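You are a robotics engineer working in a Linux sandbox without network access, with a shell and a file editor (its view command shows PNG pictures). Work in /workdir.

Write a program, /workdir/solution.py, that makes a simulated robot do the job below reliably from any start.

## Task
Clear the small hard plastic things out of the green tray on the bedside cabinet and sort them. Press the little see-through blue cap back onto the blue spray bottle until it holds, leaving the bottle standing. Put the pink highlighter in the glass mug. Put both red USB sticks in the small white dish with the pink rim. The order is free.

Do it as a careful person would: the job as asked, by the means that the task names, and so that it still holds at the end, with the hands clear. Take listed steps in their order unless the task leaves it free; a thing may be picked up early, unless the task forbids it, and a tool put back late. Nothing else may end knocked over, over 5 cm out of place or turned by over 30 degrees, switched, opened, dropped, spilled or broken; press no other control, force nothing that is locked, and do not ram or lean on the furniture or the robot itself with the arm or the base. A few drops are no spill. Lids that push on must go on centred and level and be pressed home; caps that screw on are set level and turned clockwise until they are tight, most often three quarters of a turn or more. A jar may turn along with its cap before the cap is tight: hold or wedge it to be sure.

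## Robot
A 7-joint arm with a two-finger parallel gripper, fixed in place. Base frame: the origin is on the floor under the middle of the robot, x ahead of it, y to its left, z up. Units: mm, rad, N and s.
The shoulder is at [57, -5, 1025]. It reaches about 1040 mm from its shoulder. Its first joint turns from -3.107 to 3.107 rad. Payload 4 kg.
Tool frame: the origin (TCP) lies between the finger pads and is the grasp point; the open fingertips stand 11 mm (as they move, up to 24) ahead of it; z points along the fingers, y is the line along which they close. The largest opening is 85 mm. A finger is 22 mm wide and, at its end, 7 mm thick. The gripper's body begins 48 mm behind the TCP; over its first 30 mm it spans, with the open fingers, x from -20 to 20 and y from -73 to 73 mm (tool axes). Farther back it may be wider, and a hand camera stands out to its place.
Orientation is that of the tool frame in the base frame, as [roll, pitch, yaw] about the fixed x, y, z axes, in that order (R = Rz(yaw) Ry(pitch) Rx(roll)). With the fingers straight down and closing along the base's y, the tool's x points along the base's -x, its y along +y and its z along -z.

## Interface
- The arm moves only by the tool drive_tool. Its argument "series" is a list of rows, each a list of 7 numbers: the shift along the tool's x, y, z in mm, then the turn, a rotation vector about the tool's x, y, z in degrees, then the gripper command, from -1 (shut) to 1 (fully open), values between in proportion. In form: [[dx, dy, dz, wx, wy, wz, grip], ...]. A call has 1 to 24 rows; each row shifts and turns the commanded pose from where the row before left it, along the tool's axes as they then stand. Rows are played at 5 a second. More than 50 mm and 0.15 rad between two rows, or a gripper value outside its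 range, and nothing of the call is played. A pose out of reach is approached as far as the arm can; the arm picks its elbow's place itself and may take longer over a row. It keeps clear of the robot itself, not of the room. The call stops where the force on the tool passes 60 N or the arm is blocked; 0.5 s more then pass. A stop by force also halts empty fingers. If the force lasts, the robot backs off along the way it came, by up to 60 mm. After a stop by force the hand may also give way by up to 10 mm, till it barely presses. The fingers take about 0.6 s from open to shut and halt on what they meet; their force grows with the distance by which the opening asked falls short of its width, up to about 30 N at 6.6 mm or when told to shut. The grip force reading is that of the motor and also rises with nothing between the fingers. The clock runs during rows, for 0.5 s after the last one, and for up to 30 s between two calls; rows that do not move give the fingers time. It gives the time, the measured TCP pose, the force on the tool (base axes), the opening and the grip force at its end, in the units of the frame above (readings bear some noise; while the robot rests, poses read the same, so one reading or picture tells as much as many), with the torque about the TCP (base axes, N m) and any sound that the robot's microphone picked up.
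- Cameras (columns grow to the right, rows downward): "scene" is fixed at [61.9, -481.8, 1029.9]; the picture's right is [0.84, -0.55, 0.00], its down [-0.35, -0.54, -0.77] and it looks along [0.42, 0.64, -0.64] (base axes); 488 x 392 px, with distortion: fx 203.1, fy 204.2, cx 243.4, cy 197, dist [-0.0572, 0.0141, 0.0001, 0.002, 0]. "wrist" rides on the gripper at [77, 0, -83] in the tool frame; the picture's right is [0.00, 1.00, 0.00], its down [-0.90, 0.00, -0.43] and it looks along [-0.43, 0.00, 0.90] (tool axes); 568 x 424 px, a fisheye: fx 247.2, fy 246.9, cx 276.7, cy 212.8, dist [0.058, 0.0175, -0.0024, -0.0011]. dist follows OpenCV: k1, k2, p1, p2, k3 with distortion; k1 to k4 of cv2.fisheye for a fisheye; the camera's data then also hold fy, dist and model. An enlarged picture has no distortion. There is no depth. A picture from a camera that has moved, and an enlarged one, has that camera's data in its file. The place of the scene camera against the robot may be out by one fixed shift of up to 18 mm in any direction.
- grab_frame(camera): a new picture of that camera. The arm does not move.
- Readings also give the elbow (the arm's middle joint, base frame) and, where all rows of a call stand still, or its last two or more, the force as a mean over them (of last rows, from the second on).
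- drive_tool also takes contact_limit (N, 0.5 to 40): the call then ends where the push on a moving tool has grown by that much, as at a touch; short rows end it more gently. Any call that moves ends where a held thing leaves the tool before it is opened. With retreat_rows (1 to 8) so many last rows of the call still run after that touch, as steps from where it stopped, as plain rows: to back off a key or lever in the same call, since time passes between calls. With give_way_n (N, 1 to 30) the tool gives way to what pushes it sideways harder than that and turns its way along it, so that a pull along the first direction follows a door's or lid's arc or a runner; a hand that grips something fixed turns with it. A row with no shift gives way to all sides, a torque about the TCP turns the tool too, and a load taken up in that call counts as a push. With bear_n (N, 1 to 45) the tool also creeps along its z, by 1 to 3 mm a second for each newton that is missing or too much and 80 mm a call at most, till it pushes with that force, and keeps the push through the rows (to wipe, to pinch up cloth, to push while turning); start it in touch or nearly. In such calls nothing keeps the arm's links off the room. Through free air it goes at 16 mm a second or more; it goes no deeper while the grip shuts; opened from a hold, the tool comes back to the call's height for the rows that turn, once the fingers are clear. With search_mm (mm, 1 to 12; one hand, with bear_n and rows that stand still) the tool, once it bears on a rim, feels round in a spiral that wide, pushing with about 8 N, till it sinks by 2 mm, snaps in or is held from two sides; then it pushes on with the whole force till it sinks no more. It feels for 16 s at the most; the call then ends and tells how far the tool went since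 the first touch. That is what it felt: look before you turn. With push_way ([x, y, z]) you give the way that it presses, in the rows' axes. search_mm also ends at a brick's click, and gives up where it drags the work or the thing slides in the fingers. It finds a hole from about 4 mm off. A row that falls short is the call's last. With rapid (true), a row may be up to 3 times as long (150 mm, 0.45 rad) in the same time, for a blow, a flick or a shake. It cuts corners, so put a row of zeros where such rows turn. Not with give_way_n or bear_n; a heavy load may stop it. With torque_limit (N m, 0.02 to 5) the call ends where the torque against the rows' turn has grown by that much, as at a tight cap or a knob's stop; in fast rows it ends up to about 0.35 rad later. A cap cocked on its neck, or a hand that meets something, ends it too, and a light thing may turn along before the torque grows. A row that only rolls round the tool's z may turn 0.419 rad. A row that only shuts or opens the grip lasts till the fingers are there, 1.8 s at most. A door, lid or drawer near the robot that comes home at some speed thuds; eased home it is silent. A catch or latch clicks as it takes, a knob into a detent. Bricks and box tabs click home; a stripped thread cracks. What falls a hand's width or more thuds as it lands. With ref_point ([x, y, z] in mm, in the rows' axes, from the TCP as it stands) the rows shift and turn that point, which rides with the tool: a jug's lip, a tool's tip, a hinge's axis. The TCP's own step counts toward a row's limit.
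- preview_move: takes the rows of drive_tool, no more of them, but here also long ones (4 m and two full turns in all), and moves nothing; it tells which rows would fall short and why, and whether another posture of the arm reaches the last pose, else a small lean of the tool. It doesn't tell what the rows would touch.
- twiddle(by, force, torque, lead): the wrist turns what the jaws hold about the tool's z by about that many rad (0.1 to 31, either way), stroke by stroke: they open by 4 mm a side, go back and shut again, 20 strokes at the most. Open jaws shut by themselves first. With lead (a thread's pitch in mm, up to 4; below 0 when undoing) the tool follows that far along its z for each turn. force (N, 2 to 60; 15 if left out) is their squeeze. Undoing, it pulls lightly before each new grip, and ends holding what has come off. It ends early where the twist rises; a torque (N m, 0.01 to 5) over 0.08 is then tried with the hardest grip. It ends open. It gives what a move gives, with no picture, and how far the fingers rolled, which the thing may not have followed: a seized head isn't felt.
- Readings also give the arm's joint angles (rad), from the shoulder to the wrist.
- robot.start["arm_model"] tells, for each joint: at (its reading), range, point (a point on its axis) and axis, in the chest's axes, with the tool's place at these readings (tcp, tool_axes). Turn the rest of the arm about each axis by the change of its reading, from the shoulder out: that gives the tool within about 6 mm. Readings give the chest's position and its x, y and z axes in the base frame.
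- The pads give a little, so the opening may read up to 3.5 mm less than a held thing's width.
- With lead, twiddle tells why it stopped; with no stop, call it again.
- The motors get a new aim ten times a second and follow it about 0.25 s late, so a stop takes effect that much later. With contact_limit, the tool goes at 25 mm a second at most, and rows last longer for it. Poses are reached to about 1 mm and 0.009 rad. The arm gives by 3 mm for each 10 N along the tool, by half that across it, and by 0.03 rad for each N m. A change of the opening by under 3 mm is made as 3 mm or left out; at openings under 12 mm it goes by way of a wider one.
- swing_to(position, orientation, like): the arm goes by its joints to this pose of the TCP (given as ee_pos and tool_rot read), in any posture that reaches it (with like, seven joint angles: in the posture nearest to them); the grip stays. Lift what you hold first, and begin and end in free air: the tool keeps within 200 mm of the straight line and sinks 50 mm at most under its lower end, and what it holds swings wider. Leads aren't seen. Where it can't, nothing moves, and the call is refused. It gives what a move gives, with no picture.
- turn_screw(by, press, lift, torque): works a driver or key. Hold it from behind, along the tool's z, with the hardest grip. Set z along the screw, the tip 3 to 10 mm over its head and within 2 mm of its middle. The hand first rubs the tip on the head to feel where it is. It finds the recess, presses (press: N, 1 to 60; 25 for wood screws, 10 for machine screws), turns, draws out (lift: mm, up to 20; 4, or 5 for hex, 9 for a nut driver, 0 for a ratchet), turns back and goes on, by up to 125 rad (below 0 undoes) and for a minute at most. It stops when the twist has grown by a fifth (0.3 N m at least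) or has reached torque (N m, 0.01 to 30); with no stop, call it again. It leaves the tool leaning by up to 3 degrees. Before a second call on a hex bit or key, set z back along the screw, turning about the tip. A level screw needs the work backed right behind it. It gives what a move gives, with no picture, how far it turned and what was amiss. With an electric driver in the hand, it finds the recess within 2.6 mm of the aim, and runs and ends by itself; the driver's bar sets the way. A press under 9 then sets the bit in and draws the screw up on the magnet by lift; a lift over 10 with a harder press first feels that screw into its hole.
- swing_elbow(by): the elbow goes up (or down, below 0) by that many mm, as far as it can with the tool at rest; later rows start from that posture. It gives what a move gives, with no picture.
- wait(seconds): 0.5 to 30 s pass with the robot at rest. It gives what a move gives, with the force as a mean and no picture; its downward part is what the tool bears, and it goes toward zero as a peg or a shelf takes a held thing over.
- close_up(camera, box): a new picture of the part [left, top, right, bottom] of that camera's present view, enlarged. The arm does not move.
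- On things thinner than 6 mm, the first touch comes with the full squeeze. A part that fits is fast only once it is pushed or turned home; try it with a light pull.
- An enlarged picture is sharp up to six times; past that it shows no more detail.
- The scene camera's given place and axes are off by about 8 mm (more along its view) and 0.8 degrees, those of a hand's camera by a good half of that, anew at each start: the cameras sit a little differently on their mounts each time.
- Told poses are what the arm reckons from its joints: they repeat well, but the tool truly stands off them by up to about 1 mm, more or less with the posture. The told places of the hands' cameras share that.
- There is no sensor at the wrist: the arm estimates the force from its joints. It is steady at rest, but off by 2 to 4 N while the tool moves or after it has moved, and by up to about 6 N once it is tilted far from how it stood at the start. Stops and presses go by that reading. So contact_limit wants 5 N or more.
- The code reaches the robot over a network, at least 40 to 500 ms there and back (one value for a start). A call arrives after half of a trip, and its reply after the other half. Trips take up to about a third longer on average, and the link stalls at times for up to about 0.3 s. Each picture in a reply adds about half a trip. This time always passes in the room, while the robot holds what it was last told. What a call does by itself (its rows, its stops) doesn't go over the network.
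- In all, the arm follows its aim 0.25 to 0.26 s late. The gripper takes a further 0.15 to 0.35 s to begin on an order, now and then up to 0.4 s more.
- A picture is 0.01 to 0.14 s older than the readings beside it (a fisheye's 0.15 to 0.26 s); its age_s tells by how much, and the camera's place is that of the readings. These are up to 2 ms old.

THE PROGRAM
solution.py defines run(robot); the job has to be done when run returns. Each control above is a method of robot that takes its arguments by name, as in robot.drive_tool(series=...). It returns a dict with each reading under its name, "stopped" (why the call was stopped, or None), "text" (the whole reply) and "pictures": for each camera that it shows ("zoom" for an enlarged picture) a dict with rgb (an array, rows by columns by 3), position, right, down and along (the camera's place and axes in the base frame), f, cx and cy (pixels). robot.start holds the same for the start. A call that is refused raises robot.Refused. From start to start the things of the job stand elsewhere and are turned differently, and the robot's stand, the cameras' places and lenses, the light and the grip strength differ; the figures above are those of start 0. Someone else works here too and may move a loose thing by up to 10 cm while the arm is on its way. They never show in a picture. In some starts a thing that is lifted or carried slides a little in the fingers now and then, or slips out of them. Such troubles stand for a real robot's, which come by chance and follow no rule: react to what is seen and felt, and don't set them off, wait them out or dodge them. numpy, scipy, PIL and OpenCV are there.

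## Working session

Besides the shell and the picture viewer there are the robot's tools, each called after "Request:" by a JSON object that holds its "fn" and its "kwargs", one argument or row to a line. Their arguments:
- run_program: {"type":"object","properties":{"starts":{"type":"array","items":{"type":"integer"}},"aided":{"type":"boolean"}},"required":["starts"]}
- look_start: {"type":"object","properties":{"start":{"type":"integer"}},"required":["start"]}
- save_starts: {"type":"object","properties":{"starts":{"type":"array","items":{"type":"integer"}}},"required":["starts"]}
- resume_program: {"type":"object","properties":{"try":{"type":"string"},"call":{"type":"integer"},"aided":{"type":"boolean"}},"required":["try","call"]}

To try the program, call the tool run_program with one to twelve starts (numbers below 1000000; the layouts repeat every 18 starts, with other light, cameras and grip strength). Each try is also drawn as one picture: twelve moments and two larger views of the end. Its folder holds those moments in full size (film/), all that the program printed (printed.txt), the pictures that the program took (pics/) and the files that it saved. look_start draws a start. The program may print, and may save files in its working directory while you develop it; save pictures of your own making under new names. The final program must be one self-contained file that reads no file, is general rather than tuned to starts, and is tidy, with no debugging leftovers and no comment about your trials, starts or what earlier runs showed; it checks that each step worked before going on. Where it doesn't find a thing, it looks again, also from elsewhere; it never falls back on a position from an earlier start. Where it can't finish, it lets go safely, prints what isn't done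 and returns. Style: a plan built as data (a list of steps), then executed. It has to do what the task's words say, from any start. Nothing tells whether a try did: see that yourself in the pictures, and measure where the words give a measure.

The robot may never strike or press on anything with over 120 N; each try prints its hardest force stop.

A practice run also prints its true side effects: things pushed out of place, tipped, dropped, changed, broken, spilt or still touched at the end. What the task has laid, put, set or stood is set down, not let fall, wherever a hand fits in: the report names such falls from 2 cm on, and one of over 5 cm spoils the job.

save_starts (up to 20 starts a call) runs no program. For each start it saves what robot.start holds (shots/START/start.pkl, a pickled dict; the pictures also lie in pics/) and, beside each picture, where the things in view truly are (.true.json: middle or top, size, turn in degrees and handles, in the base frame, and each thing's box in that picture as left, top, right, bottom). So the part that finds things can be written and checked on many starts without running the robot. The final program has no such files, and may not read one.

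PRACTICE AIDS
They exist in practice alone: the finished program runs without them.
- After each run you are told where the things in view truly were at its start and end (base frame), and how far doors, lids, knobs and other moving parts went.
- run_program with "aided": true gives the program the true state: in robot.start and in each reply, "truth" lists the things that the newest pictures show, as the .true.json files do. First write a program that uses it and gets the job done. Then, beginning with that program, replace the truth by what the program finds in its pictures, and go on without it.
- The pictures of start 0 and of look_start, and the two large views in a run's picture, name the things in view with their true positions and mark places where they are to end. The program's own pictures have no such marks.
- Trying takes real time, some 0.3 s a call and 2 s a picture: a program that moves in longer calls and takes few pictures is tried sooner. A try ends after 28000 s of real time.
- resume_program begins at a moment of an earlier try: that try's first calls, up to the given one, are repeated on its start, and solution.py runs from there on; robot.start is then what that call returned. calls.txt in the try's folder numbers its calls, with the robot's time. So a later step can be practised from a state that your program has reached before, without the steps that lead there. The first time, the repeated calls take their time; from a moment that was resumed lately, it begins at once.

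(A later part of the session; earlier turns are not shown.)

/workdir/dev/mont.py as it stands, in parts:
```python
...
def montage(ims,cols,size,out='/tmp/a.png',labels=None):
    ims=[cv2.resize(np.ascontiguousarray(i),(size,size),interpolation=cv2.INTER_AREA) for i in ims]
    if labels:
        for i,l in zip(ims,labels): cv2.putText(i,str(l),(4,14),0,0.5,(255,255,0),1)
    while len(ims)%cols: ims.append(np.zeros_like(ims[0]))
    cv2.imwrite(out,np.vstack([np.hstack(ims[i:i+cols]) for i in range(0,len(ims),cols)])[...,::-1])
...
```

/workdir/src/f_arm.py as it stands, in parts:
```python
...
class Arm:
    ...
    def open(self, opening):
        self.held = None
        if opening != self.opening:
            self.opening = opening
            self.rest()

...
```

```bash
cd /workdir; cat src/f_arm.py src/g_worker.py
```

```text
# ---------------------------------------------------------------- the arm

class Arm:
    """Moves, grips and takes pictures. `held` is the thing in the fingers, posed in the tool frame."""

    def __init__(self, robot):
        self.robot, self.reply = robot, robot.start
        self.opening, self.held = FULLY_OPEN, None
        self.mount, self.white = CAMERA, (1, 1, 1)
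        self.lens = robot.start["pictures"]["wrist"]
        model = robot.start["arm_model"]
        shoulder, elbow, wrist = np.array(model["point"])[1::2]
        self.shoulder = robot.start["chest position"] + shoulder
        self.span = norm(elbow - shoulder) + norm(wrist - elbow)
        self.hand_length = norm(model["tcp"] - wrist)

    @property
    def pose(self):
        return Pose(self.reply["ee_pos"], Rotation.from_euler("xyz", self.reply["tool_rot"]).as_matrix())

    def winding(self, pose):
        """How far the last joint is turned from its stop at this pose: 0 to 360."""
        return (heading(pose.R[:, 1]) - 90 - heading(pose @ (-self.hand_length * Z))) % 360

    def reaches(self, pose):
        wrist = pose @ (-self.hand_length * Z)
        return 300 < norm(wrist - self.shoulder) < self.span - 12 and 16 < self.winding(pose) < 335

    def play(self, steps, **options):
        rows = [[*map(float, step), 2 * self.opening / FULLY_OPEN - 1] for step in steps]
        for first in range(0, len(rows), 24):
            self.reply = self.robot.drive_tool(series=rows[first:first + 24], **options)
            if self.reply["stopped"]:
                break
        if self.held and self.reply["gripper_width"] < 5:
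            name, self.held = self.held.kind.name, None
            raise Setback(f"the {name} slipped out of the fingers")

    def rest(self, rows=2, **options):
        self.play(np.zeros((rows, 6)), **options)

    def steps(self, goals, pace):
        """Rows that lead through the goals, easing in and out of each leg."""
        poses = [self.pose]
        for goal in goals:
            start = poses[-1]
            count = int(np.ceil(1.5 * max(norm(goal.p - start.p) / pace, norm(start.turn_to(goal)) / 8, 1e-6)))
            poses += [start.toward(goal, s * s * (3 - 2 * s)) for s in np.arange(1, count + 1) / count]
        return [np.append(a.inverse() @ b.p, a.turn_to(b)) for a, b in zip(poses, poses[1:])]

    def move(self, *goals, within=1.5, pace=45):
        """Move through free air and come to rest at the last goal."""
        goal = goals[-1]
        for _ in range(4):
            self.play(self.steps(goals, pace) + [np.zeros(6)] * 2)
            miss, askew = norm(goal.p - self.pose.p), norm(self.pose.turn_to(goal))
            if self.reply["stopped"] or miss > 25 or (miss < within and askew < 0.5 + within / 2):
                break
            goals = [goal]
        if miss > 4 or askew > 4:
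            raise Setback("the arm did not get where it was sent")

    def touch(self, goal, force, pace=6):
        """Move gently toward the goal. Tells whether something was touched on the way."""
        self.play(self.steps([goal], pace) + [np.zeros(6)], contact_limit=force)
        return bool(self.reply["stopped"])

    def swing(self, goal):
        """Go by the joints, into a posture with the elbow up."""
        like = [np.radians(heading(goal.p)), 0.6, 0, 1.9, 0, 0.6, np.radians(self.winding(goal) - 180)]
        angles = Rotation.from_matrix(goal.R).as_euler("xyz")
        self.reply = self.robot.swing_to(position=goal.p.tolist(), orientation=angles.tolist(), like=like)
        self.rest()

    def open(self, opening):
        self.held = None
        if opening != self.opening:
            self.opening = opening
            self.rest()

    def picture(self, point, radius):
        """An enlarged wrist picture of the ball of this radius round this point."""
        local = (self.pose @ self.mount).inverse() @ point
        angle = np.arctan2(norm(local[:2]), local[2])
        centre = (self.lens["cx"], self.lens["cy"]) + self.lens["f"] * angle * unit(local[:2])
        half = int(np.clip(self.lens["f"] * np.arctan(radius / norm(local)), 47, 205))
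        x, y = np.clip(centre, half, np.array(self.lens["rgb"].shape[1::-1]) - half - 1).astype(int).tolist()
        return self.robot.close_up(camera="wrist", box=[x - half, y - half, x + half, y + half])["pictures"]["zoom"]

    def look(self, point, radius):
        return View(self.picture(point, radius), self.mount, self.white)

    def calibrate(self):
        """Measure the camera's mount and colour cast. Tells whether the gripper showed well enough."""
        self.open(0)
        shut = self.picture(self.pose @ (11, 0, 3), 32)
        self.open(FULLY_OPEN)
        mount = measure_mount(self.picture(self.pose @ (11, 0, -15), 58), shut)
        if mount.support > 0.7:
            self.mount, self.white = mount.pose, measure_white(shut, mount.pose)
        return mount.support > 0.7


# ---------------------------------------------------------------- looking, picking and carrying

Grasp = namedtuple("Grasp", "pose opening")
GRIP_WIDTHS = {PEN: (12, 19), STICK: (6.5, 21), CAP: (20, 25.5)}
HOVER, LIFT, OVERVIEW = 65, 45, 320


def slant(axis):
    """How far a direction in the tool frame leans from the fingers' way toward the camera's side."""
    return np.degrees(np.arctan2(axis[0], axis[2]))


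def grasps(thing, front):
    """Ways to take a thing, as (cost, grasp); the most suitable ones cost nothing."""
    kind, pose = thing

    def grasp(point, bottom, yaw, tilt, lean, opening):
        axes = turn(lean * level(yaw)) @ downward(yaw, tilt)
        corners = box((-11, -opening / 2 - 6, TIP), (11, opening / 2 + 6, TIP)) @ axes.T
        return Grasp(Pose(flat(point - TIP * axes[:, 2]) + (bottom - corners[:, 2].min()) * Z, axes), opening)

    if kind is CAP:
        for swing, tilt, opening in product(range(-180, 180, 15), (-15, -24), (44, 33)):
            yield (abs(swing) / 30 + abs(tilt + 15) / 4 + (44 - opening) / 6,
                   grasp(pose.p, pose.p[2] + 5.5, front + swing, tilt, 0, opening))
        return
    width = 17 if kind is PEN or abs(pose.R[2, 2]) > 0.7 else 9
    depth = {PEN: 6.5, STICK: 3 if width > 9 else 6}[kind]
    shifts, tilts = {PEN: ((33, 27, 39, 20), (35, 28, 42)), STICK: ((-3, 3, 9, -9), (12, 22, 2, -12, 32))}[kind]
    for end, shift, tilt, lean, gap in product((1, -1), shifts, tilts, (0, -8, 8), (14, 8)):
        along = end * pose.R[:, 0]
        point = pose.p - shift * (along if kind is PEN else pose.R[:, 0])
        yield ((end < 0) + abs(shift - shifts[0]) / 6 + abs(tilt - tilts[0]) / 7 + abs(lean) / 2 + (14 - gap) / 4,
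               grasp(point, point[2] - depth, heading(along), tilt, lean, width + gap))


class Worker:
    """The arm together with what it knows of the scene."""

    def __init__(self, robot):
        self.arm, self.scene, self.taken_from = Arm(robot), None, None

    def find_cabinet(self):
        """Look round for the red and pink things, then from above them for the top that they are on."""
        arm, calibrated = self.arm, False
        for bearing in (0, 25, -25, 50, -50):
            axes = downward(bearing + 212, -12)
            ahead, aside = level(bearing), level(bearing + 90)
            station = Pose(arm.shoulder + 380 * ahead - 200 * Z, axes)
            arm.swing(station + -60 * aside)
            calibrated = calibrated or arm.calibrate()
            views = []
            for side in (-60, 60):
                arm.move(station + side * aside)
                views.append(arm.look(arm.pose @ (-20, 0, 300), 380))
            spot = triangulate(views, [tidy(reddish(view), 2) for view in views])
            if spot is None or not 400 < norm(spot - arm.shoulder) < 1100:
                continue
            spot, views = spot - 11 * Z, []
            for side in (0, 120):
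                arm.move(Pose(spot + OVERVIEW * Z - 60 * ahead + side * aside, axes))
                calibrated = calibrated or arm.calibrate()
                views.append(arm.look(arm.pose @ (-20, 0, 300), 380))
            self.scene = Scene.around(spot, views)
            if self.scene and calibrated:
                return
        raise Setback("the cabinet with the things on it is not to be seen")

    def survey(self, enough):
        """Look over the whole top, and again from other places till `enough(scene)` holds."""
        scene = self.scene
        for places in (((60, 10), (-60, 10)), ((-140, 50), (120, 50)), ((110, -70), (-110, -70))):
            views = []
            for x, y in places:
                station = Pose(scene.top @ (x, y, OVERVIEW), downward(scene.front + 5, -10))
                if self.arm.reaches(station):
                    self.travel(station)
                    if not self.arm.held:
                        self.arm.open(FULLY_OPEN)
                    views.append(self.arm.look(scene.top @ (0, 20, 30), scene.length * 0.72))
            if len(views) > 1:
                scene.read(views)
                if enough(scene):
                    return

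    def balls(self, opening=None):
        """The room that the hand takes with what it holds."""
        held = self.arm.held
        if not held:
            return hand_balls(self.arm.opening if opening is None else opening)
        load = held.kind.balls()
        load[:, :3] = held.pose @ load[:, :3]
        return np.vstack([hand_balls(opening or self.arm.reply["gripper_width"]), load])

    def travel(self, goal, **options):
        """Rise, cross as low as is clear, and come down to the goal."""
        arm, here, balls = self.arm, self.arm.pose, self.balls()
        wound = arm.winding(goal) - arm.winding(here)
        for rise in range(0, 400, 30):
            height = max(here.p[2], goal.p[2]) + rise
            route = [pose + (height - pose.p[2]) * Z for pose in (here, goal)]
            if abs(wound) > 130:
                yaw = heading(here.R[:, 1]) + 90 + wound / 2
                route.insert(1, Pose((route[0].p + route[1].p) / 2, downward(yaw, 0)))
            way = [a.toward(b, share) for a, b in zip(route, route[1:]) for share in np.linspace(0, 1, 25)]
            at_ends = self.scene.clearance(balls, route[::len(route) - 1])
            if self.scene.clearance(balls, way) > min(15, max(at_ends - 2, 4)) or height > self.scene.top.p[2] + OVERVIEW - 30:
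                break
        legs = [pose for pose in route if min(norm(pose.p - here.p), norm(pose.p - goal.p)) > 8 or pose not in route[::len(route) - 1]]
        arm.move(*legs, goal, **options)

    def choose(self, options, what, ignoring=None, wanted=5):
        """Of (cost, grasp) options, the best that the arm can reach and come down to without touching."""
        best, best_cost = None, np.inf
        for cost, option in sorted(options, key=lambda pair: pair[0]):
            if cost < best_cost and self.arm.reaches(option.pose) and self.arm.reaches(option.pose + HOVER * Z):
                way_down = [option.pose + height * Z for height in (0, 6, 14, 25, 40, HOVER)]
                gap = self.scene.clearance(self.balls(option.opening), way_down, ignoring)
                cost += 10 * max(1 - gap / wanted, 0)
                if gap > -1.5 and cost < best_cost:
                    best, best_cost = option, cost
        if best is None:
            raise Setback(f"there is no room for the hand at the {what}")
        return best

    def inspect(self, thing, station, focus=None, spread=(45, 0)):
        """Measure a thing from beside the station and from the station, and note where it is now."""
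        kind, pose = thing
        point, radius = focus or (pose @ kind.middle, kind.radius + 25)
        across = max((station.R[:, 1], -station.R[:, 1]), key=lambda way: (
            self.arm.reaches(station + spread[0] * way),
            min(self.scene.clearance(self.balls(), [station + spread[0] * way]), 20),
            way @ (self.arm.pose.p - station.p)))
        views = []
        for offset in spread:
            self.travel(station + offset * across)
            views.append(self.arm.look(point, radius))
        seen = measure(thing, views)
        self.scene.replace(thing, seen)
        return seen, views

    def pick(self, kind):
        """Take up the loose thing of this kind that is easiest to get at, and see how it is held."""
        arm, scene, thing, grasp = self.arm, self.scene, None, None
        choices = [(thing, list(grasps(thing, scene.front))) for thing in scene.loose(kind)]
        if not choices:
            raise Setback(f"no {kind.name} is to be seen")
        for thing, options in choices:
            try:
                grasp = self.choose(options, kind.name, thing)
                break
            except Setback:
                if thing is choices[-1][0]:
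                    raise
        for _ in range(4):
            arm.open(grasp.opening)
            thing, _ = self.inspect(thing, grasp.pose + HOVER * Z)
            if thing is None:
                raise Setback(f"the {kind.name} is no longer where it was")
            options = [(cost + min(norm(arm.pose.turn_to(option.pose)) / 10, 1.5), option)
                       for cost, option in grasps(thing, scene.front)]
            grasp = self.choose(options, kind.name, thing)
            if norm(flat(grasp.pose.p - arm.pose.p)) < 16 and norm(arm.pose.turn_to(grasp.pose)) < 9:
                break
        else:
            raise Setback(f"the {kind.name} cannot be measured well")
        arm.open(grasp.opening)
        arm.move(grasp.pose + 30 * Z, within=0.8)
        if arm.touch(grasp.pose, 8):
            if arm.pose.p[2] > grasp.pose.p[2] + 4:
                raise Setback(f"the fingers met something above the {kind.name}")
            arm.move(arm.pose + 1.5 * Z, within=3)
        arm.open(0)
        if not GRIP_WIDTHS[kind][0] < arm.reply["gripper_width"] < GRIP_WIDTHS[kind][1]:
            arm.open(grasp.opening)
            raise Setback(f"the fingers did not close on the {kind.name}")
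        self.taken_from = Grasp(arm.pose, grasp.opening)
        scene.replace(thing)
        in_tool = arm.pose.inverse() @ thing.pose
        arm.held = Thing(kind, in_tool + -(in_tool @ kind.middle)[1] * Y)
        arm.move(arm.pose + LIFT * Z, within=3, pace=20)
        self.check_hold()

    def check_hold(self, views=None):
        """Measure how the held thing lies in the fingers; it may have slid or swung. Tells by how much."""
        arm, (kind, before) = self.arm, self.arm.held
        view = views[-1] if views else arm.look(arm.pose @ (before @ kind.middle), kind.radius + 15)
        slack = (4, 4, 4, 6, 6, 0) if kind is CAP else (6, 3, 6, 6, 6, 6)
        found = kind.fit([view], view.tool @ before, NEAR[1:] + (0.5,) * (kind is CAP), slack)
        if found.support < 0.6:
            pivot, down = Pose((0, 0, TIP - 7)), view.tool.R.T @ -Z
            guesses = [view.tool @ (pivot @ Pose(axes=turn(swing * Y)) @ pivot.inverse() @ before + slide * down)
                       for swing in (0, -10, 10, -22, 22, -36, 36, -50) for slide in (0, 6, 12)]
            found = kind.best_fit([view], guesses, NEAR + (0.5,) * (kind is CAP), slack)
        if found.support < 0.3:
            raise Setback(f"the {kind.name} cannot be made out in the fingers")
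        arm.held = Thing(kind, view.tool.inverse() @ found.pose)
        return norm(arm.held.pose @ kind.points - before @ kind.points).max()

    def follow(self, kind):
        """The standing thing of this kind; it is looked for anew if it was not where it had been."""
        if not self.scene.all(kind):
            view = self.arm.look(self.arm.pose @ (-20, 0, 300), 380)
            self.scene.replace(None, self.scene.find_standing(kind, [view]))
        if not self.scene.all(kind):
            self.survey(lambda scene: scene.all(kind))
        return self.scene.one(kind)

    def withdraw(self):
        """Set a held thing back down where it was taken from, and lift the hand clear."""
        arm = self.arm
        if arm.held:
            place, opening = self.taken_from
            self.travel(place + LIFT * Z)
            arm.touch(place, 6)
            arm.open(opening)
        arm.move(arm.pose + max(self.scene.top.p[2] + 130 - arm.pose.p[2], 40) * Z, within=3)
```

```bash
cd /workdir; cat src/h_skills.py dev/hook.py dev/build.sh dev/lib.py dev/util.py dev/mont.py; ls runs/012_start0 runs/012_start0/film
```

```text
# ---------------------------------------------------------------- putting things away

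def stand_in_mug(worker):
    """Lower the held highlighter into the mug till it touches the bottom, and let it lean."""
    arm, scene = worker.arm, worker.scene
    for _ in range(5):
        mug, pen = worker.follow(MUG), arm.held.pose
        along = pen.R[:, 0] * np.sign(pen.R[:, 0] @ (pen.p - (TIP - 7) * Z))
        tip, tilt = pen.p + 60 * along, np.clip(15 - slant(along), -45, 0)
        options = []
        for swing in range(-90, 180, 15):
            axes = downward(scene.front + swing, tilt)
            bottom = mug.pose.p + MUG_FLOOR * Z + 40 * flat(axes @ along)
            options.append((abs(swing) / 30, Grasp(Pose(bottom - axes @ tip, axes), 30)))
        goal = worker.choose(options, MUG.name, mug, wanted=12).pose
        above = goal + (MUG_RIM + 18) * Z
        seen, _ = worker.inspect(mug, above, (mug.pose @ (0, 0, 55), 90))
        if seen and max(worker.check_hold(), norm(seen.pose.p - mug.pose.p)) < 8:
            break
    else:
        raise Setback("the highlighter could not be brought over the mug")
    shift = seen.pose.p - mug.pose.p + goal.R @ (tip - arm.held.pose @ (pen.inverse() @ tip))
    goal, above = goal + shift, above + flat(shift)
    arm.move(above)
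    if not arm.touch(goal + -12 * Z, 5, pace=7) or arm.pose.p[2] > goal.p[2] + 22:
        arm.move(above, within=3)
        raise Setback("the highlighter did not come to stand on the mug's bottom")
    arm.open(30)
    arm.move(arm.pose + (20 * Z - 70 * arm.pose.R[:, 2]), within=3)


def lay_in_dish(worker):
    """Set the held USB stick down in the dish, to one side, which leaves room for the other."""
    arm, scene = worker.arm, worker.scene
    for _ in range(5):
        dish, stick = worker.follow(DISH), arm.held.pose
        ends = stick @ box((-22, -9, -4.5), (36, 9, 4.5))
        tilt = np.clip(90 - slant(stick.R[:, 0] * np.sign(stick.R[0, 0])), -20, 35)
        opening = arm.reply["gripper_width"] + 7
        options = []
        for swing, side in product(range(-180, 180, 15), (14, -14, 18, -18)):
            axes = downward(heading(arm.pose.R[:, 0]) + swing, tilt)
            lowest = min((ends @ axes.T)[:, 2].min(), (box((-11, -9, TIP), (11, 9, TIP)) @ axes.T)[:, 2].min())
            middle = dish.pose.p + side * axes[:, 1] - flat(axes @ ends.mean(axis=0))
            for height in (2, 9):
                options.append((abs(swing) / 45 + abs(side) / 4 + height / 2,
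                                Grasp(Pose(middle + (DISH_FLOOR + height - lowest) * Z, axes), opening)))
        goal = worker.choose(options, DISH.name, dish, wanted=3).pose
        seen, _ = worker.inspect(dish, goal + 40 * Z, (dish.pose @ DISH.middle, 80), spread=(30, 0))
        if seen and max(worker.check_hold(), norm(seen.pose.p - dish.pose.p)) < 8:
            break
    else:
        raise Setback("the USB stick could not be brought over the dish")
    goal = goal + (seen.pose.p - dish.pose.p)
    arm.move(goal + 25 * Z)
    if arm.touch(goal, 5, pace=4) and arm.pose.p[2] > goal.p[2] + 14:
        arm.move(goal + 40 * Z, within=3)
        raise Setback("the USB stick met something above the dish")
    arm.open(opening)
    arm.move(arm.pose + 70 * Z, within=3)


def press_on_bottle(worker):
    """Centre the held cap over the spray button, lower it onto its seat and press till it snaps."""
    arm, scene = worker.arm, worker.scene

    def rim_at(height):
        """The tool pose that has the cap upright on the bottle's axis with its rim at this height."""
        axes = downward(yaw, -slant(-arm.held.pose.R[:, 2]))
        return Pose(bottle.pose.p + height * Z - axes @ arm.held.pose.p, axes)

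    for _ in range(5):
        before = bottle = worker.follow(BOTTLE)
        options = []
        for yaw in scene.front + np.arange(-90, 180, 10):
            options.append((abs(yaw - scene.front) / 20, Grasp(rim_at(COLLAR_TOP), 40)))
        yaw = heading(worker.choose(options, BOTTLE.name, bottle, wanted=15).pose.R[:, 0])
        bottle, _ = worker.inspect(bottle, rim_at(BUTTON_TOP + 22), (bottle.pose @ (0, 0, 165), 36), spread=(25, -25))
        if bottle and max(worker.check_hold(), norm(bottle.pose.p - before.pose.p)) < 8:
            break
    else:
        raise Setback("the cap could not be brought over the bottle")
    arm.move(rim_at(BUTTON_TOP + 12), rim_at(BUTTON_TOP + 2), within=0.3)
    for offset in [0 * X] + [0.8 * level(yaw + 60 * k) for k in (0, 3, 1, 4, 2, 5)]:
        arm.move(rim_at(STEP_TOP + 2) + offset, within=0.25, pace=4)
        arm.touch(rim_at(COLLAR_TOP - 4) + offset, 9, pace=1.5)
        snapped = "snap" in arm.reply["text"]
        if not snapped:
            arm.rest(8, bear_n=12, push_way=(arm.pose.R.T @ -Z).tolist())
            snapped = "snap" in arm.reply["text"]
        if snapped:
            break
    else:
        arm.move(rim_at(BUTTON_TOP + 15), pace=8)
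        raise Setback("the cap did not snap on")
    arm.move(rim_at(COLLAR_TOP + 0.5), within=3)
    arm.open(40)
    arm.move(arm.pose + 50 * Z, within=3)
    scene.cap_on_bottle = True


# ---------------------------------------------------------------- the plan

Step = namedtuple("Step", "goal take place put done")

PLAN = [
    Step("the highlighter is in the mug", PEN, MUG, stand_in_mug, lambda scene: scene.pen_in_mug),
    Step("one USB stick is in the dish", STICK, DISH, lay_in_dish, lambda scene: scene.sticks_in_dish >= 1),
    Step("both USB sticks are in the dish", STICK, DISH, lay_in_dish,
         lambda scene: scene.sticks_in_dish >= 2 and not scene.loose(STICK)),
    Step("the cap is fast on the bottle", CAP, BOTTLE, press_on_bottle,
         lambda scene: scene.cap_on_bottle and scene.all(BOTTLE)),
]
TRIES = 6


def carry_out(step, worker):
    """Try a step till a fresh survey shows it done, or the tries are used up."""
    def ready(scene):
        return step.done(scene) or (scene.loose(step.take) and scene.all(step.place))

    for _ in range(TRIES):
        if not ready(worker.scene):
            worker.survey(ready)
        if step.done(worker.scene) or not ready(worker.scene):
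            return
        try:
            worker.pick(step.take)
            step.put(worker)
        except (Setback, worker.arm.robot.Refused) as trouble:
            print(f"Setback: {trouble}.")
            worker.withdraw()
        worker.survey(ready)


def run(robot):
    worker = Worker(robot)
    try:
        worker.find_cabinet()
        for step in PLAN:
            carry_out(step, worker)
    except (Setback, robot.Refused) as trouble:
        print(f"Stopped: {trouble}.")
    left = [step.goal for step in PLAN if not (worker.scene and step.done(worker.scene))]
    print("Not achieved: " + "; ".join(left) + "." if left else "All done.")


# ======== development recorder (not part of the final program)
import pickle as _pk, traceback as _tb
np.set_printoptions(precision=1, suppress=True, linewidth=200)
_LOG = []; _ST = {'truth': {}, 'robot': None}
_NM = {'highlighter': 'highlighter', 'USB stick': 'usb stick', 'cap': 'spray cap', 'spray bottle': 'blue spray bottle', 'mug': 'glass mug', 'dish': 'trinket dish', 'tray': 'small tray'}
def _terr(kind, pose):
    ts = [t for t in _ST['truth'] or [] if t['name'] == _NM[kind.name]]
    if not ts: return None
    c = pose @ {'highlighter': (0, 0, 0), 'USB stick': (7, 0, 0), 'cap': (0, 0, 13), 'spray bottle': (0, 0, 83.5), 'mug': (0, 0, 44), 'dish': (0, 0, 12), 'tray': (0, 0, 12.5)}[kind.name]
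    return min((c - np.array(t['centre']) + (19.5 * level(t['yaw']) if kind is MUG else 0) for t in ts), key=norm)
def _note(*a):
    line = ' '.join(str(x) for x in a); _LOG.append(dict(tag='note', text=line)); _F.write(f"[{_ST.get('n',0)}] {line}\n"); _F.flush()
class _Rec:
    def __init__(s, r): s.r = r; s.start = r.start; s.Refused = r.Refused; s.last = r.start
    def __getattr__(s, name):
        f = getattr(s.r, name)
        def g(**kw):
            out = f(**kw); _ST['n'] = _ST.get('n', 0) + 1
            if name == 'close_up':
                _ST['truth'] = out.get('truth')
                _LOG.append(dict(tag='pic', n=_ST['n'], pic=out['pictures']['zoom'], truth=out.get('truth'), r={k: v for k, v in s.last.items() if k != 'pictures'}, stack=[fr.name for fr in _tb.extract_stack()][-7:-1]))
            else:
                s.last = out; _LOG.append(dict(tag='move', n=_ST['n'], name=name, kw=kw, r={k: v for k, v in out.items() if k != 'pictures'}))
                heard = [l for l in out['text'].split('\n') if l.startswith('heard')]
                if out['stopped'] or heard or 'bear_n' in kw: _note('   ', name, {k: v for k, v in kw.items() if k in ('contact_limit', 'bear_n')}, str(out['stopped'])[:45], heard, np.array(out['ee_pos']), np.array(out['wrist_force']), out['gripper_width'])
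            return out
        return g
def _wrap(cls, name, after):
    old = getattr(cls, name)
    def new(self, *a, **k):
        try: out = old(self, *a, **k)
        except Setback as e:
            _note('SETBACK in', name, e); raise
        after(self, a, out); return out
    setattr(cls, name, new)
_wrap(Arm, 'calibrate', lambda s, a, o: (_note('mount', o, (CAMERA.inverse() @ s.mount).p), _LOG.append(dict(tag='mount', p=s.mount.p, R=s.mount.R, white=s.white))))
_wrap(Scene, 'read', lambda s, a, o: _note('read top %.1f' % s.top.p[2], s.pen_in_mug, s.sticks_in_dish, *[f"{t.kind.name[:4]}{_terr(t.kind, t.pose) if _ST['truth'] else t.pose.p}" for t in s.things]))
_wrap(Worker, 'inspect', lambda s, a, o: _note('inspect', a[0].kind.name, o[0] and (o[0].pose.p, _terr(*o[0]), 'yaw %.1f' % heading(o[0].pose.R[:, 0]), o[0].pose.R[2].round(2).tolist(), ['%.2f' % o[0].kind.fit([v], o[0].pose, (1,), (0,) * 6).support for v in o[1]])))
_wrap(Worker, 'check_hold', lambda s, a, o: _note('hold', s.arm.held.kind.name, 'moved %.1f' % o, s.arm.held.pose.p, 'slant %.1f' % slant(-s.arm.held.pose.R[:, 2] if s.arm.held.kind is CAP else s.arm.held.pose.R[:, 0]), _terr(s.arm.held.kind, s.arm.pose @ s.arm.held.pose), s.arm.reply['gripper_width']))
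_wrap(Worker, 'choose', lambda s, a, o: _note('choose', a[1], o.pose.p, 'yaw %.0f tilt %.0f' % (heading(o.pose.R[:, 1]) + 90, np.degrees(np.arcsin(o.pose.R[2, 0]))), 'open %.0f' % o.opening, 'gap %.1f' % s.scene.clearance(s.balls(o.opening), [o.pose], a[2] if len(a) > 2 else None)))
_wrap(Arm, 'move', lambda s, a, o: None)
_run = run
def run(robot):
    global _F
    _F = open('notes.txt', 'w')
    try: _run(_Rec(robot))
    finally: _pk.dump(_LOG, open('log.pkl', 'wb'))
#!/bin/bash
cd /workdir; cat src/*.py > /tmp/final.py; python3 -c "exec(open('/tmp/final.py').read())" || exit 1
if [ "$1" = final ]; then cp /tmp/final.py solution.py; else cat /tmp/final.py dev/hook.py > solution.py; fi; wc -l solution.py
import sys,glob
sys.path.insert(0,'/workdir/dev')
from util import *
exec(''.join(open(f).read() for f in sorted(glob.glob('/workdir/src/*.py'))))
def calib_log(L):
    if tagged(L,'fing85'): o,c=tagged(L,'fing85')[0]['pic'],tagged(L,'fing0')[0]['pic']
    else: o,c=[l['pic'] for l in tagged(L,'fing')]
    m=measure_mount(o,c); return m,measure_white(c,m.pose)
def draw(view,items,gamma=0.7):
    im=np.clip(255*(view.rgb/255.)**gamma,0,255).astype(np.uint8).copy()
    for outline,pose in items:
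        pts,n=outline(view,pose)
        for u in view.project(pose@pts): cv2.circle(im,tuple(np.rint(u*8).astype(int)),8,(255,255,0),-1,cv2.LINE_AA,3)
    return im
def load_all(*pats):
    out={}
    for k,L in logs(*pats).items():
        f=f'/tmp/cal_{k}.pkl'
        if not os.path.exists(f):
            m,w=calib_log(L); pickle.dump((m.pose.p,m.pose.R,m.support,w),open(f,'wb'))
        p,R,s,w=pickle.load(open(f,'rb'))
        for l in L: l['view']=View(l['pic'],Pose(p,R),w); l['T']={t['name']:t for t in l['truth'] or []}
        out[k]=L
    return out
import pickle,glob,numpy as np,cv2,sys,os
sys.path.insert(0,'/workdir/dev')
from mont import montage
from scipy.spatial.transform import Rotation as Ro
np.set_printoptions(precision=2,suppress=True,linewidth=200)
def logs(*pats):
    out={}
    for pat in pats:
        for d in sorted(glob.glob(f'/workdir/runs/{pat}')):
            if os.path.exists(d+'/log.pkl'): out[d.split('/')[-1]]=pickle.load(open(d+'/log.pkl','rb'))
    return out
def tagged(L,tag): return [l for l in L if l['tag']==tag]
import pickle,cv2,numpy as np,sys
def montage(ims,cols,size,out='/tmp/a.png',labels=None):
    ims=[cv2.resize(np.ascontiguousarray(i),(size,size),interpolation=cv2.INTER_AREA) for i in ims]
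    if labels:
        for i,l in zip(ims,labels): cv2.putText(i,str(l),(4,14),0,0.5,(255,255,0),1)
    while len(ims)%cols: ims.append(np.zeros_like(ims[0]))
    cv2.imwrite(out,np.vstack([np.hstack(ims[i:i+cols]) for i in range(0,len(ims),cols)])[...,::-1])
if __name__=='__main__':
    L=pickle.load(open(sys.argv[1],'rb'))
    idx=eval(sys.argv[2]) if len(sys.argv)>2 else range(len(L))
    montage([L[i]['pic']['rgb'] for i in idx],int(sys.argv[3]),int(sys.argv[4]),labels=[f"{i} {L[i]['tag']}" for i in idx])
runs/012_start0:
calls.txt
film
film.png
log.pkl
notes.txt
pics
printed.txt
solution.py

runs/012_start0/film:
00_0s.png
01_19s.png
02_40s.png
03_60s.png
04_85s.png
05_102s.png
06_115s.png
07_140s.png
08_170s.png
09_200s.png
10_240s.png
11_272s.png
```

View /workdir/runs/012_start0/film.png

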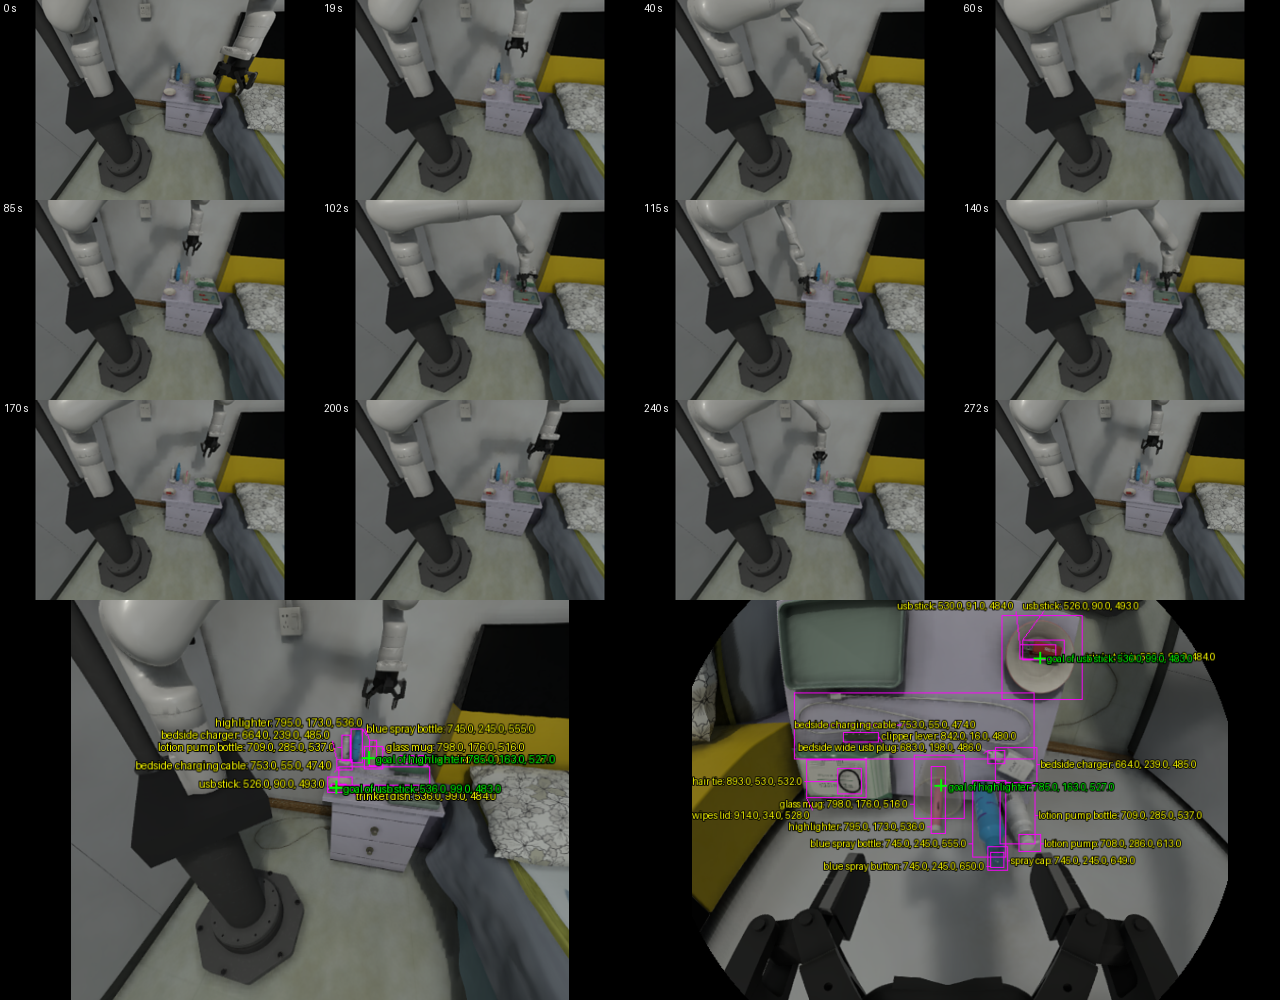

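```bash
cd /workdir; cat > /tmp/v.py <<'E'
import sys; sys.path.insert(0,'/workdir/dev')
from lib import *
L=pickle.load(open(sys.argv[1]+'/log.pkl','rb'))
P=[l for l in L if l['tag']=='pic']
if len(sys.argv)>2:
    sel=eval(sys.argv[2]); P=[l for l in P if l['n'] in sel]
cols=int(sys.argv[3]) if len(sys.argv)>3 else 8
size=int(sys.argv[4]) if len(sys.argv)>4 else 200
montage([np.clip(255*(l['pic']['rgb']/255.)**0.8,0,255).astype(np.uint8) for l in P],cols,size,labels=[f"{l['n']} {[s for s in l['stack'] if s not in ('look','picture','new','g')][-1]}" for l in P])
E
cp /tmp/v.py dev/pics.py; python3 dev/pics.py runs/012_start0; cat runs/012_start0/printed.txt
```

```text
Not achieved: both USB sticks are in the dish.
```

View /tmp/a.png

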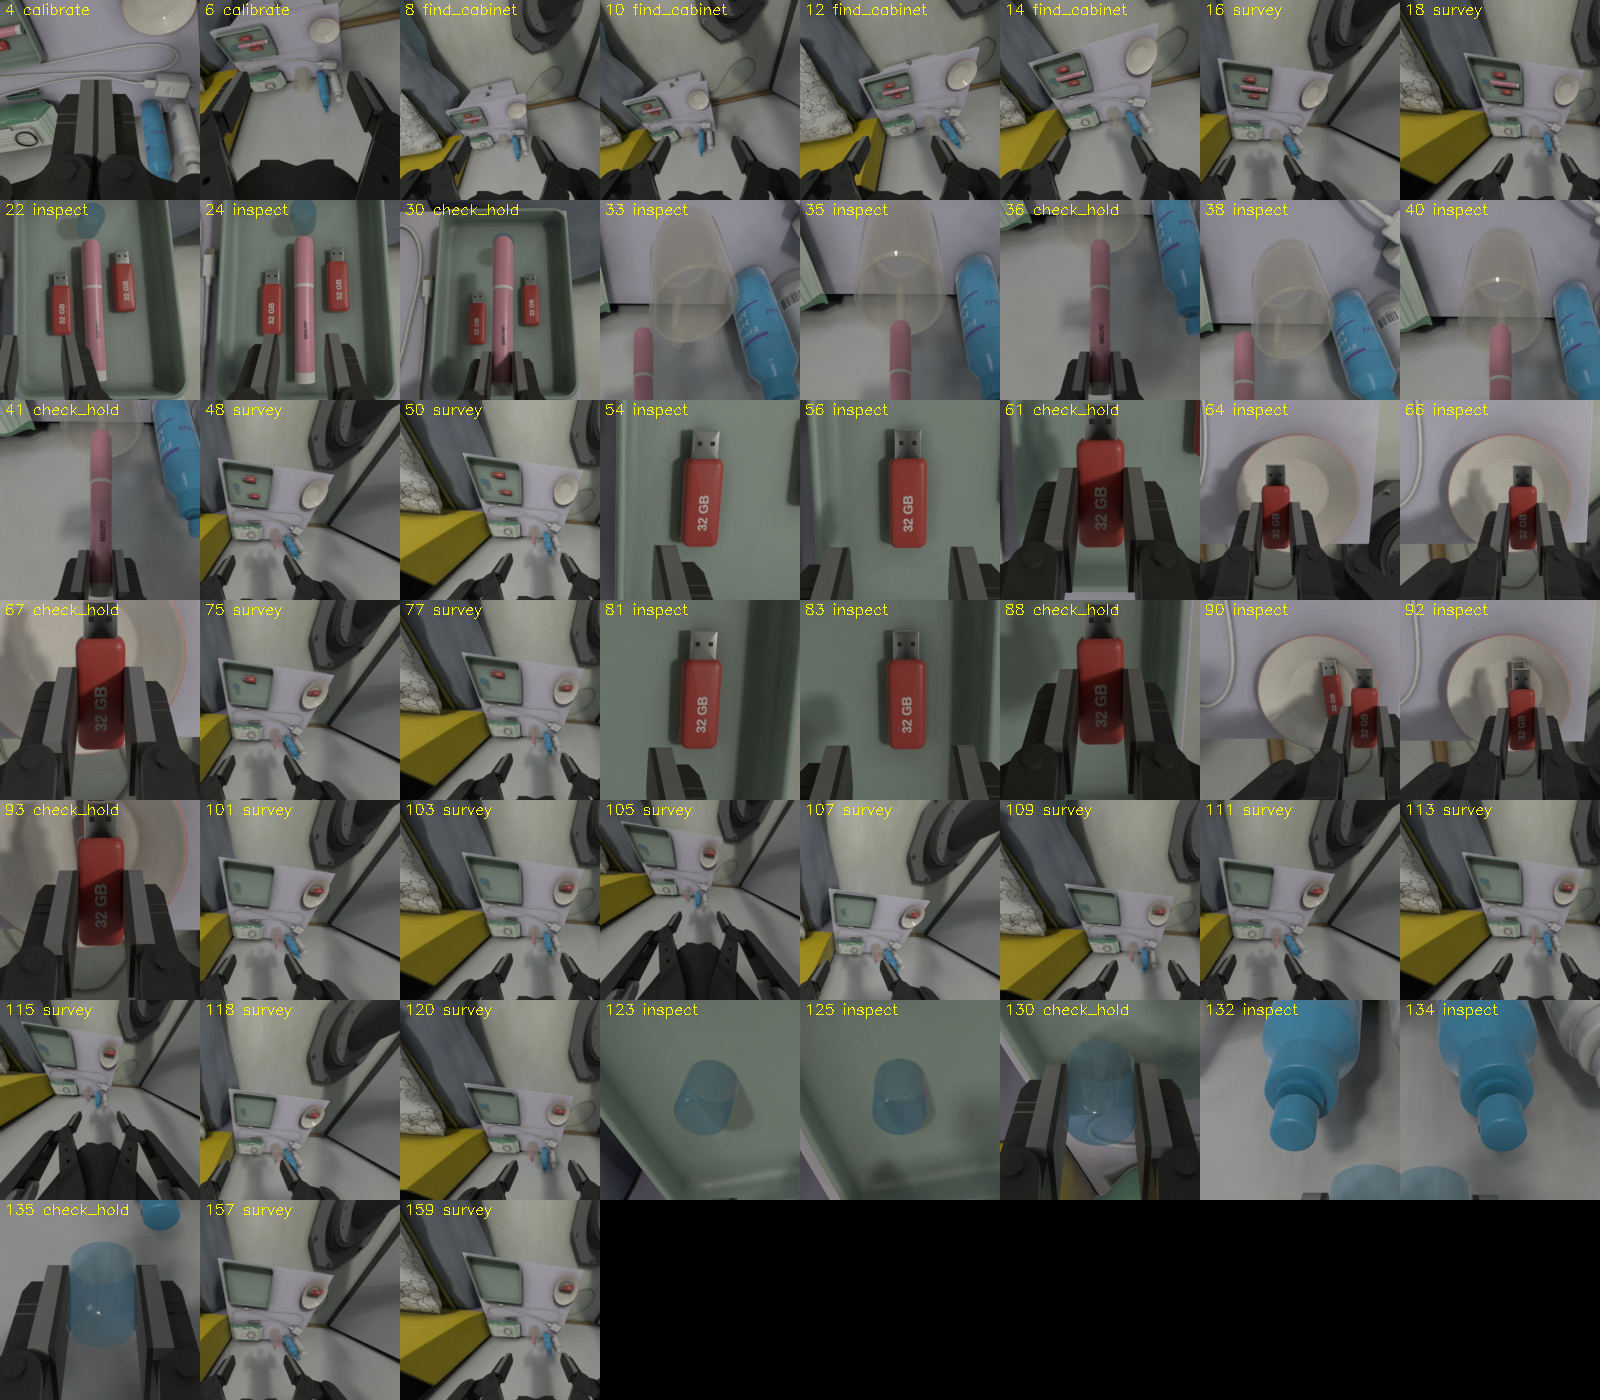

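```bash
cd /workdir; ls shots | head -40 | tr '\n' ' '; cat > /tmp/lay.py <<'E'
import json,glob,numpy as np
np.set_printoptions(precision=0,suppress=True,linewidth=220)
for s in range(18):
    fs=glob.glob(f'shots/{s}/pics/*scene*.true.json')
    if not fs: continue
    d=json.load(open(fs[0])); T=d if isinstance(d,list) else d.get('things',d)
    T={t['name']:t for t in T}
    if s==0: print(T.keys()); print(T['small tray'])
    ref=np.array(T['bedside charger']['centre'][:2]) if 'bedside charger' in T else None
    a=np.radians(-45); R=np.array([[np.cos(a),np.sin(a)],[-np.sin(a),np.cos(a)]])
    print(s,ref,*[f"{n.split()[-1][:5]}{R@(np.array(T[n]['centre'][:2])-ref)}{T[n]['yaw']:.0f}" for n in ('small tray','trinket dish','glass mug','blue spray bottle','lotion pump bottle','wipes lid') if n in T and ref is not None])
E
python3 /tmp/lay.py
```

```text
0 1 10 11 12 13 14 15 16 17 2 3 4 5 6 7 8 9 dict_keys(['blue spray bottle', 'highlighter', 'glass mug', 'usb stick', 'trinket dish', 'small tray'])
{'name': 'small tray', 'centre': [750.0, -113.0, 484.0], 'size': [200.0, 140.0, 25.0], 'yaw': -45.0, 'tilt': 0, 'foot_top_z': [472.0, 497.0], 'box': [309, 176, 362, 206]}
0 None
1 [629. 203.] dish[  80. -221.]-138 mug[139.  51.]45 bottl[52. 62.]55 bottl[-1. 65.]-115
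2 None
3 None
4 [558. 274.] dish[  -3. -191.]148 mug[139.  50.]45 bottl[53. 62.]55 bottl[-1. 65.]-115
5 [558. 203.] dish[  49. -204.]-94 mug[139.  51.]45 bottl[52. 62.]55 bottl[-1. 65.]-115
6 [629. 203.] dish[  13. -195.]-143 mug[138.  50.]-135 bottl[64. 70.]-131 bottl[-1. 65.]-115
7 None
8 [558. 203.] dish[  16. -187.]-9 mug[139.  50.]45 bottl[53. 62.]55 bottl[-1. 65.]-115
9 None
10 None
11 None
12 [558. 274.] dish[  57. -192.]-55 mug[139.  50.]45 bottl[53. 62.]55 bottl[-1. 65.]-115
13 [593. 310.] dish[  59. -189.]141 mug[139.  50.]45 bottl[53. 62.]55 bottl[-1. 64.]-115
14 [593. 310.] dish[  36. -182.]-37 mug[139.  50.]45 bottl[53. 62.]55 bottl[-1. 64.]-115
15 None
16 [558. 274.] dish[  98. -204.]-171 mug[139.  50.]45 bottl[53. 62.]55 bottl[-1. 65.]-115
17 [593. 239.] dish[  17. -188.]-7 mug[151.  50.]-44 bottl[53. 62.]55 bottl[-1. 64.]-115
```

```bash
cd /workdir; cat > /tmp/lay.py <<'E'
import json,glob,numpy as np
np.set_printoptions(precision=0,suppress=True,linewidth=220)
for s in range(18):
    T={}
    for f in glob.glob(f'shots/{s}/pics/*.true.json'):
        d=json.load(open(f)); d=d if isinstance(d,list) else d.get('things',d)
        T.update({t['name']:t for t in d})
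    print(s,*[f"{n.split()[-1][:5]}{np.array(T[n]['centre'][:2])}{T[n]['yaw']:.0f}" for n in ('small tray','trinket dish','glass mug','blue spray bottle','lotion pump bottle','wipes lid') if n in T])
E
python3 /tmp/lay.py
```

```text
0 tray[ 750. -113.]-45 dish[536.  99.]-11 mug[798. 176.]45 bottl[745. 245.]55
1 dish[529. -10.]-138 mug[763. 141.]45 bottl[710. 210.]55 bottl[674. 250.]-115
2 tray[ 679. -113.]-45 dish[432.  86.]-50 mug[727. 176.]45 bottl[674. 245.]55
3 dish[528. 124.]157 mug[763. 211.]45 bottl[710. 280.]55
4 dish[421. 141.]148 mug[692. 211.]45 bottl[639. 280.]55 bottl[603. 321.]-115
5 dish[448.  24.]-94 mug[692. 141.]45 bottl[639. 210.]55 bottl[603. 250.]-115
6 dish[500.  56.]-143 mug[762. 141.]-135 bottl[724. 207.]-131 bottl[674. 250.]-115Traceback (most recent call last):
  File "/tmp/lay.py", line 8, in <module>
    print(s,*[f"{n.split()[-1][:5]}{np.array(T[n]['centre'][:2])}{T[n]['yaw']:.0f}" for n in ('small tray','trinket dish','glass mug','blue spray bottle','lotion pump bottle','wipes lid') if n in T])
                                                                  ~~~~^^^^^^^
KeyError: 'yaw'
```

```bash
cd /workdir; grep -h -i -E "slip|left the|leaves|no longer|thud" runs/*/calls.txt runs/*/printed.txt | cut -c1-330 | head -20; head -c 1500 runs/012_start0/calls.txt
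```

```text
go [626.4  -60.4  604.21] err [0.3  0.1  0.79] [-0.09  0.12 -0.16] stopped in row 4: the held thing left the tool; the commanded pose is now the measured one 21.7 [ 0.9   1.78  1.3   1.78 -1.97  0.76  0.23] [0.8, 1.0, 0.3] 0.0
   pen ['stopped in row 3: the held thing left the tool; the commanded pose is '] 0.6 [ 0.74  1.53  0.71  1.77  0.49 -0.21 -2.  ]
   usbheld ['stopped in row 3: the held thing left the tool; the commanded pose is '] 176.5 [ 0.11  1.24  0.12  1.69  0.52  0.09 -1.39]
1 2.7 s swing_to
2 3.9 s drive_tool
3 5.8 s drive_tool
4 6.1 s close_up
5 8.0 s drive_tool
6 8.2 s close_up
7 10.5 s drive_tool
8 10.8 s close_up
9 13.1 s drive_tool
10 13.4 s close_up
11 16.8 s drive_tool
12 17.0 s close_up
13 19.1 s drive_tool
14 19.4 s close_up
15 21.8 s drive_tool
16 22.0 s close_up
17 24.1 s drive_tool
18 24.4 s close_up
19 28.0 s drive_tool
20 33.7 s drive_tool
21 35.3 s drive_tool
22 35.5 s close_up
23 37.4 s drive_tool
24 37.7 s close_up
25 39.5 s drive_tool
26 41.1 s drive_tool
27 43.7 s drive_tool
28 45.3 s drive_tool
29 47.2 s drive_tool
30 47.5 s close_up
31 53.4 s drive_tool
32 55.3 s drive_tool
33 55.6 s close_up
34 57.3 s drive_tool
35 57.6 s close_up
36 58.0 s close_up
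37 59.8 s drive_tool
38 60.0 s close_up
39 61.8 s drive_tool
40 62.0 s close_up
41 62.5 s close_up
42 64.1 s drive_tool
43 70.5 s drive_tool
44 72.0 s drive_tool
45 73.8 s drive_tool
46 77.2 s drive_tool
47 79.0 s drive_tool
48 79.3 s close_up
49 81.4 s drive_tool
50 81.7 s close_up
51 84.8 s drive_tool
52 90.4 s drive_tool
53 91.8 s drive_tool
54 92.0 s close_up
55 93.8 s drive_tool
56 94.0 s close_up
57 96.0 s drive_tool
58 98.6 s drive_tool
59 100.2 s drive_tool
60 102.1 s drive_tool
61 102.4 s close_up
62 106.0 s drive_tool
63 107.3 s drive_tool
64 107.6 s close_up
65 109.3 s drive_tool
66 109.6 s close_up
67 110.0 s close_up
68 111.6 s drive_tool
69 114.5 s drive_tool
70 115.9 s drive_tool
71 117.7 s drive_tool
72 123.2 s drive_tool
73 124.4 s drive_tool
74 126.4 s drive_to
```

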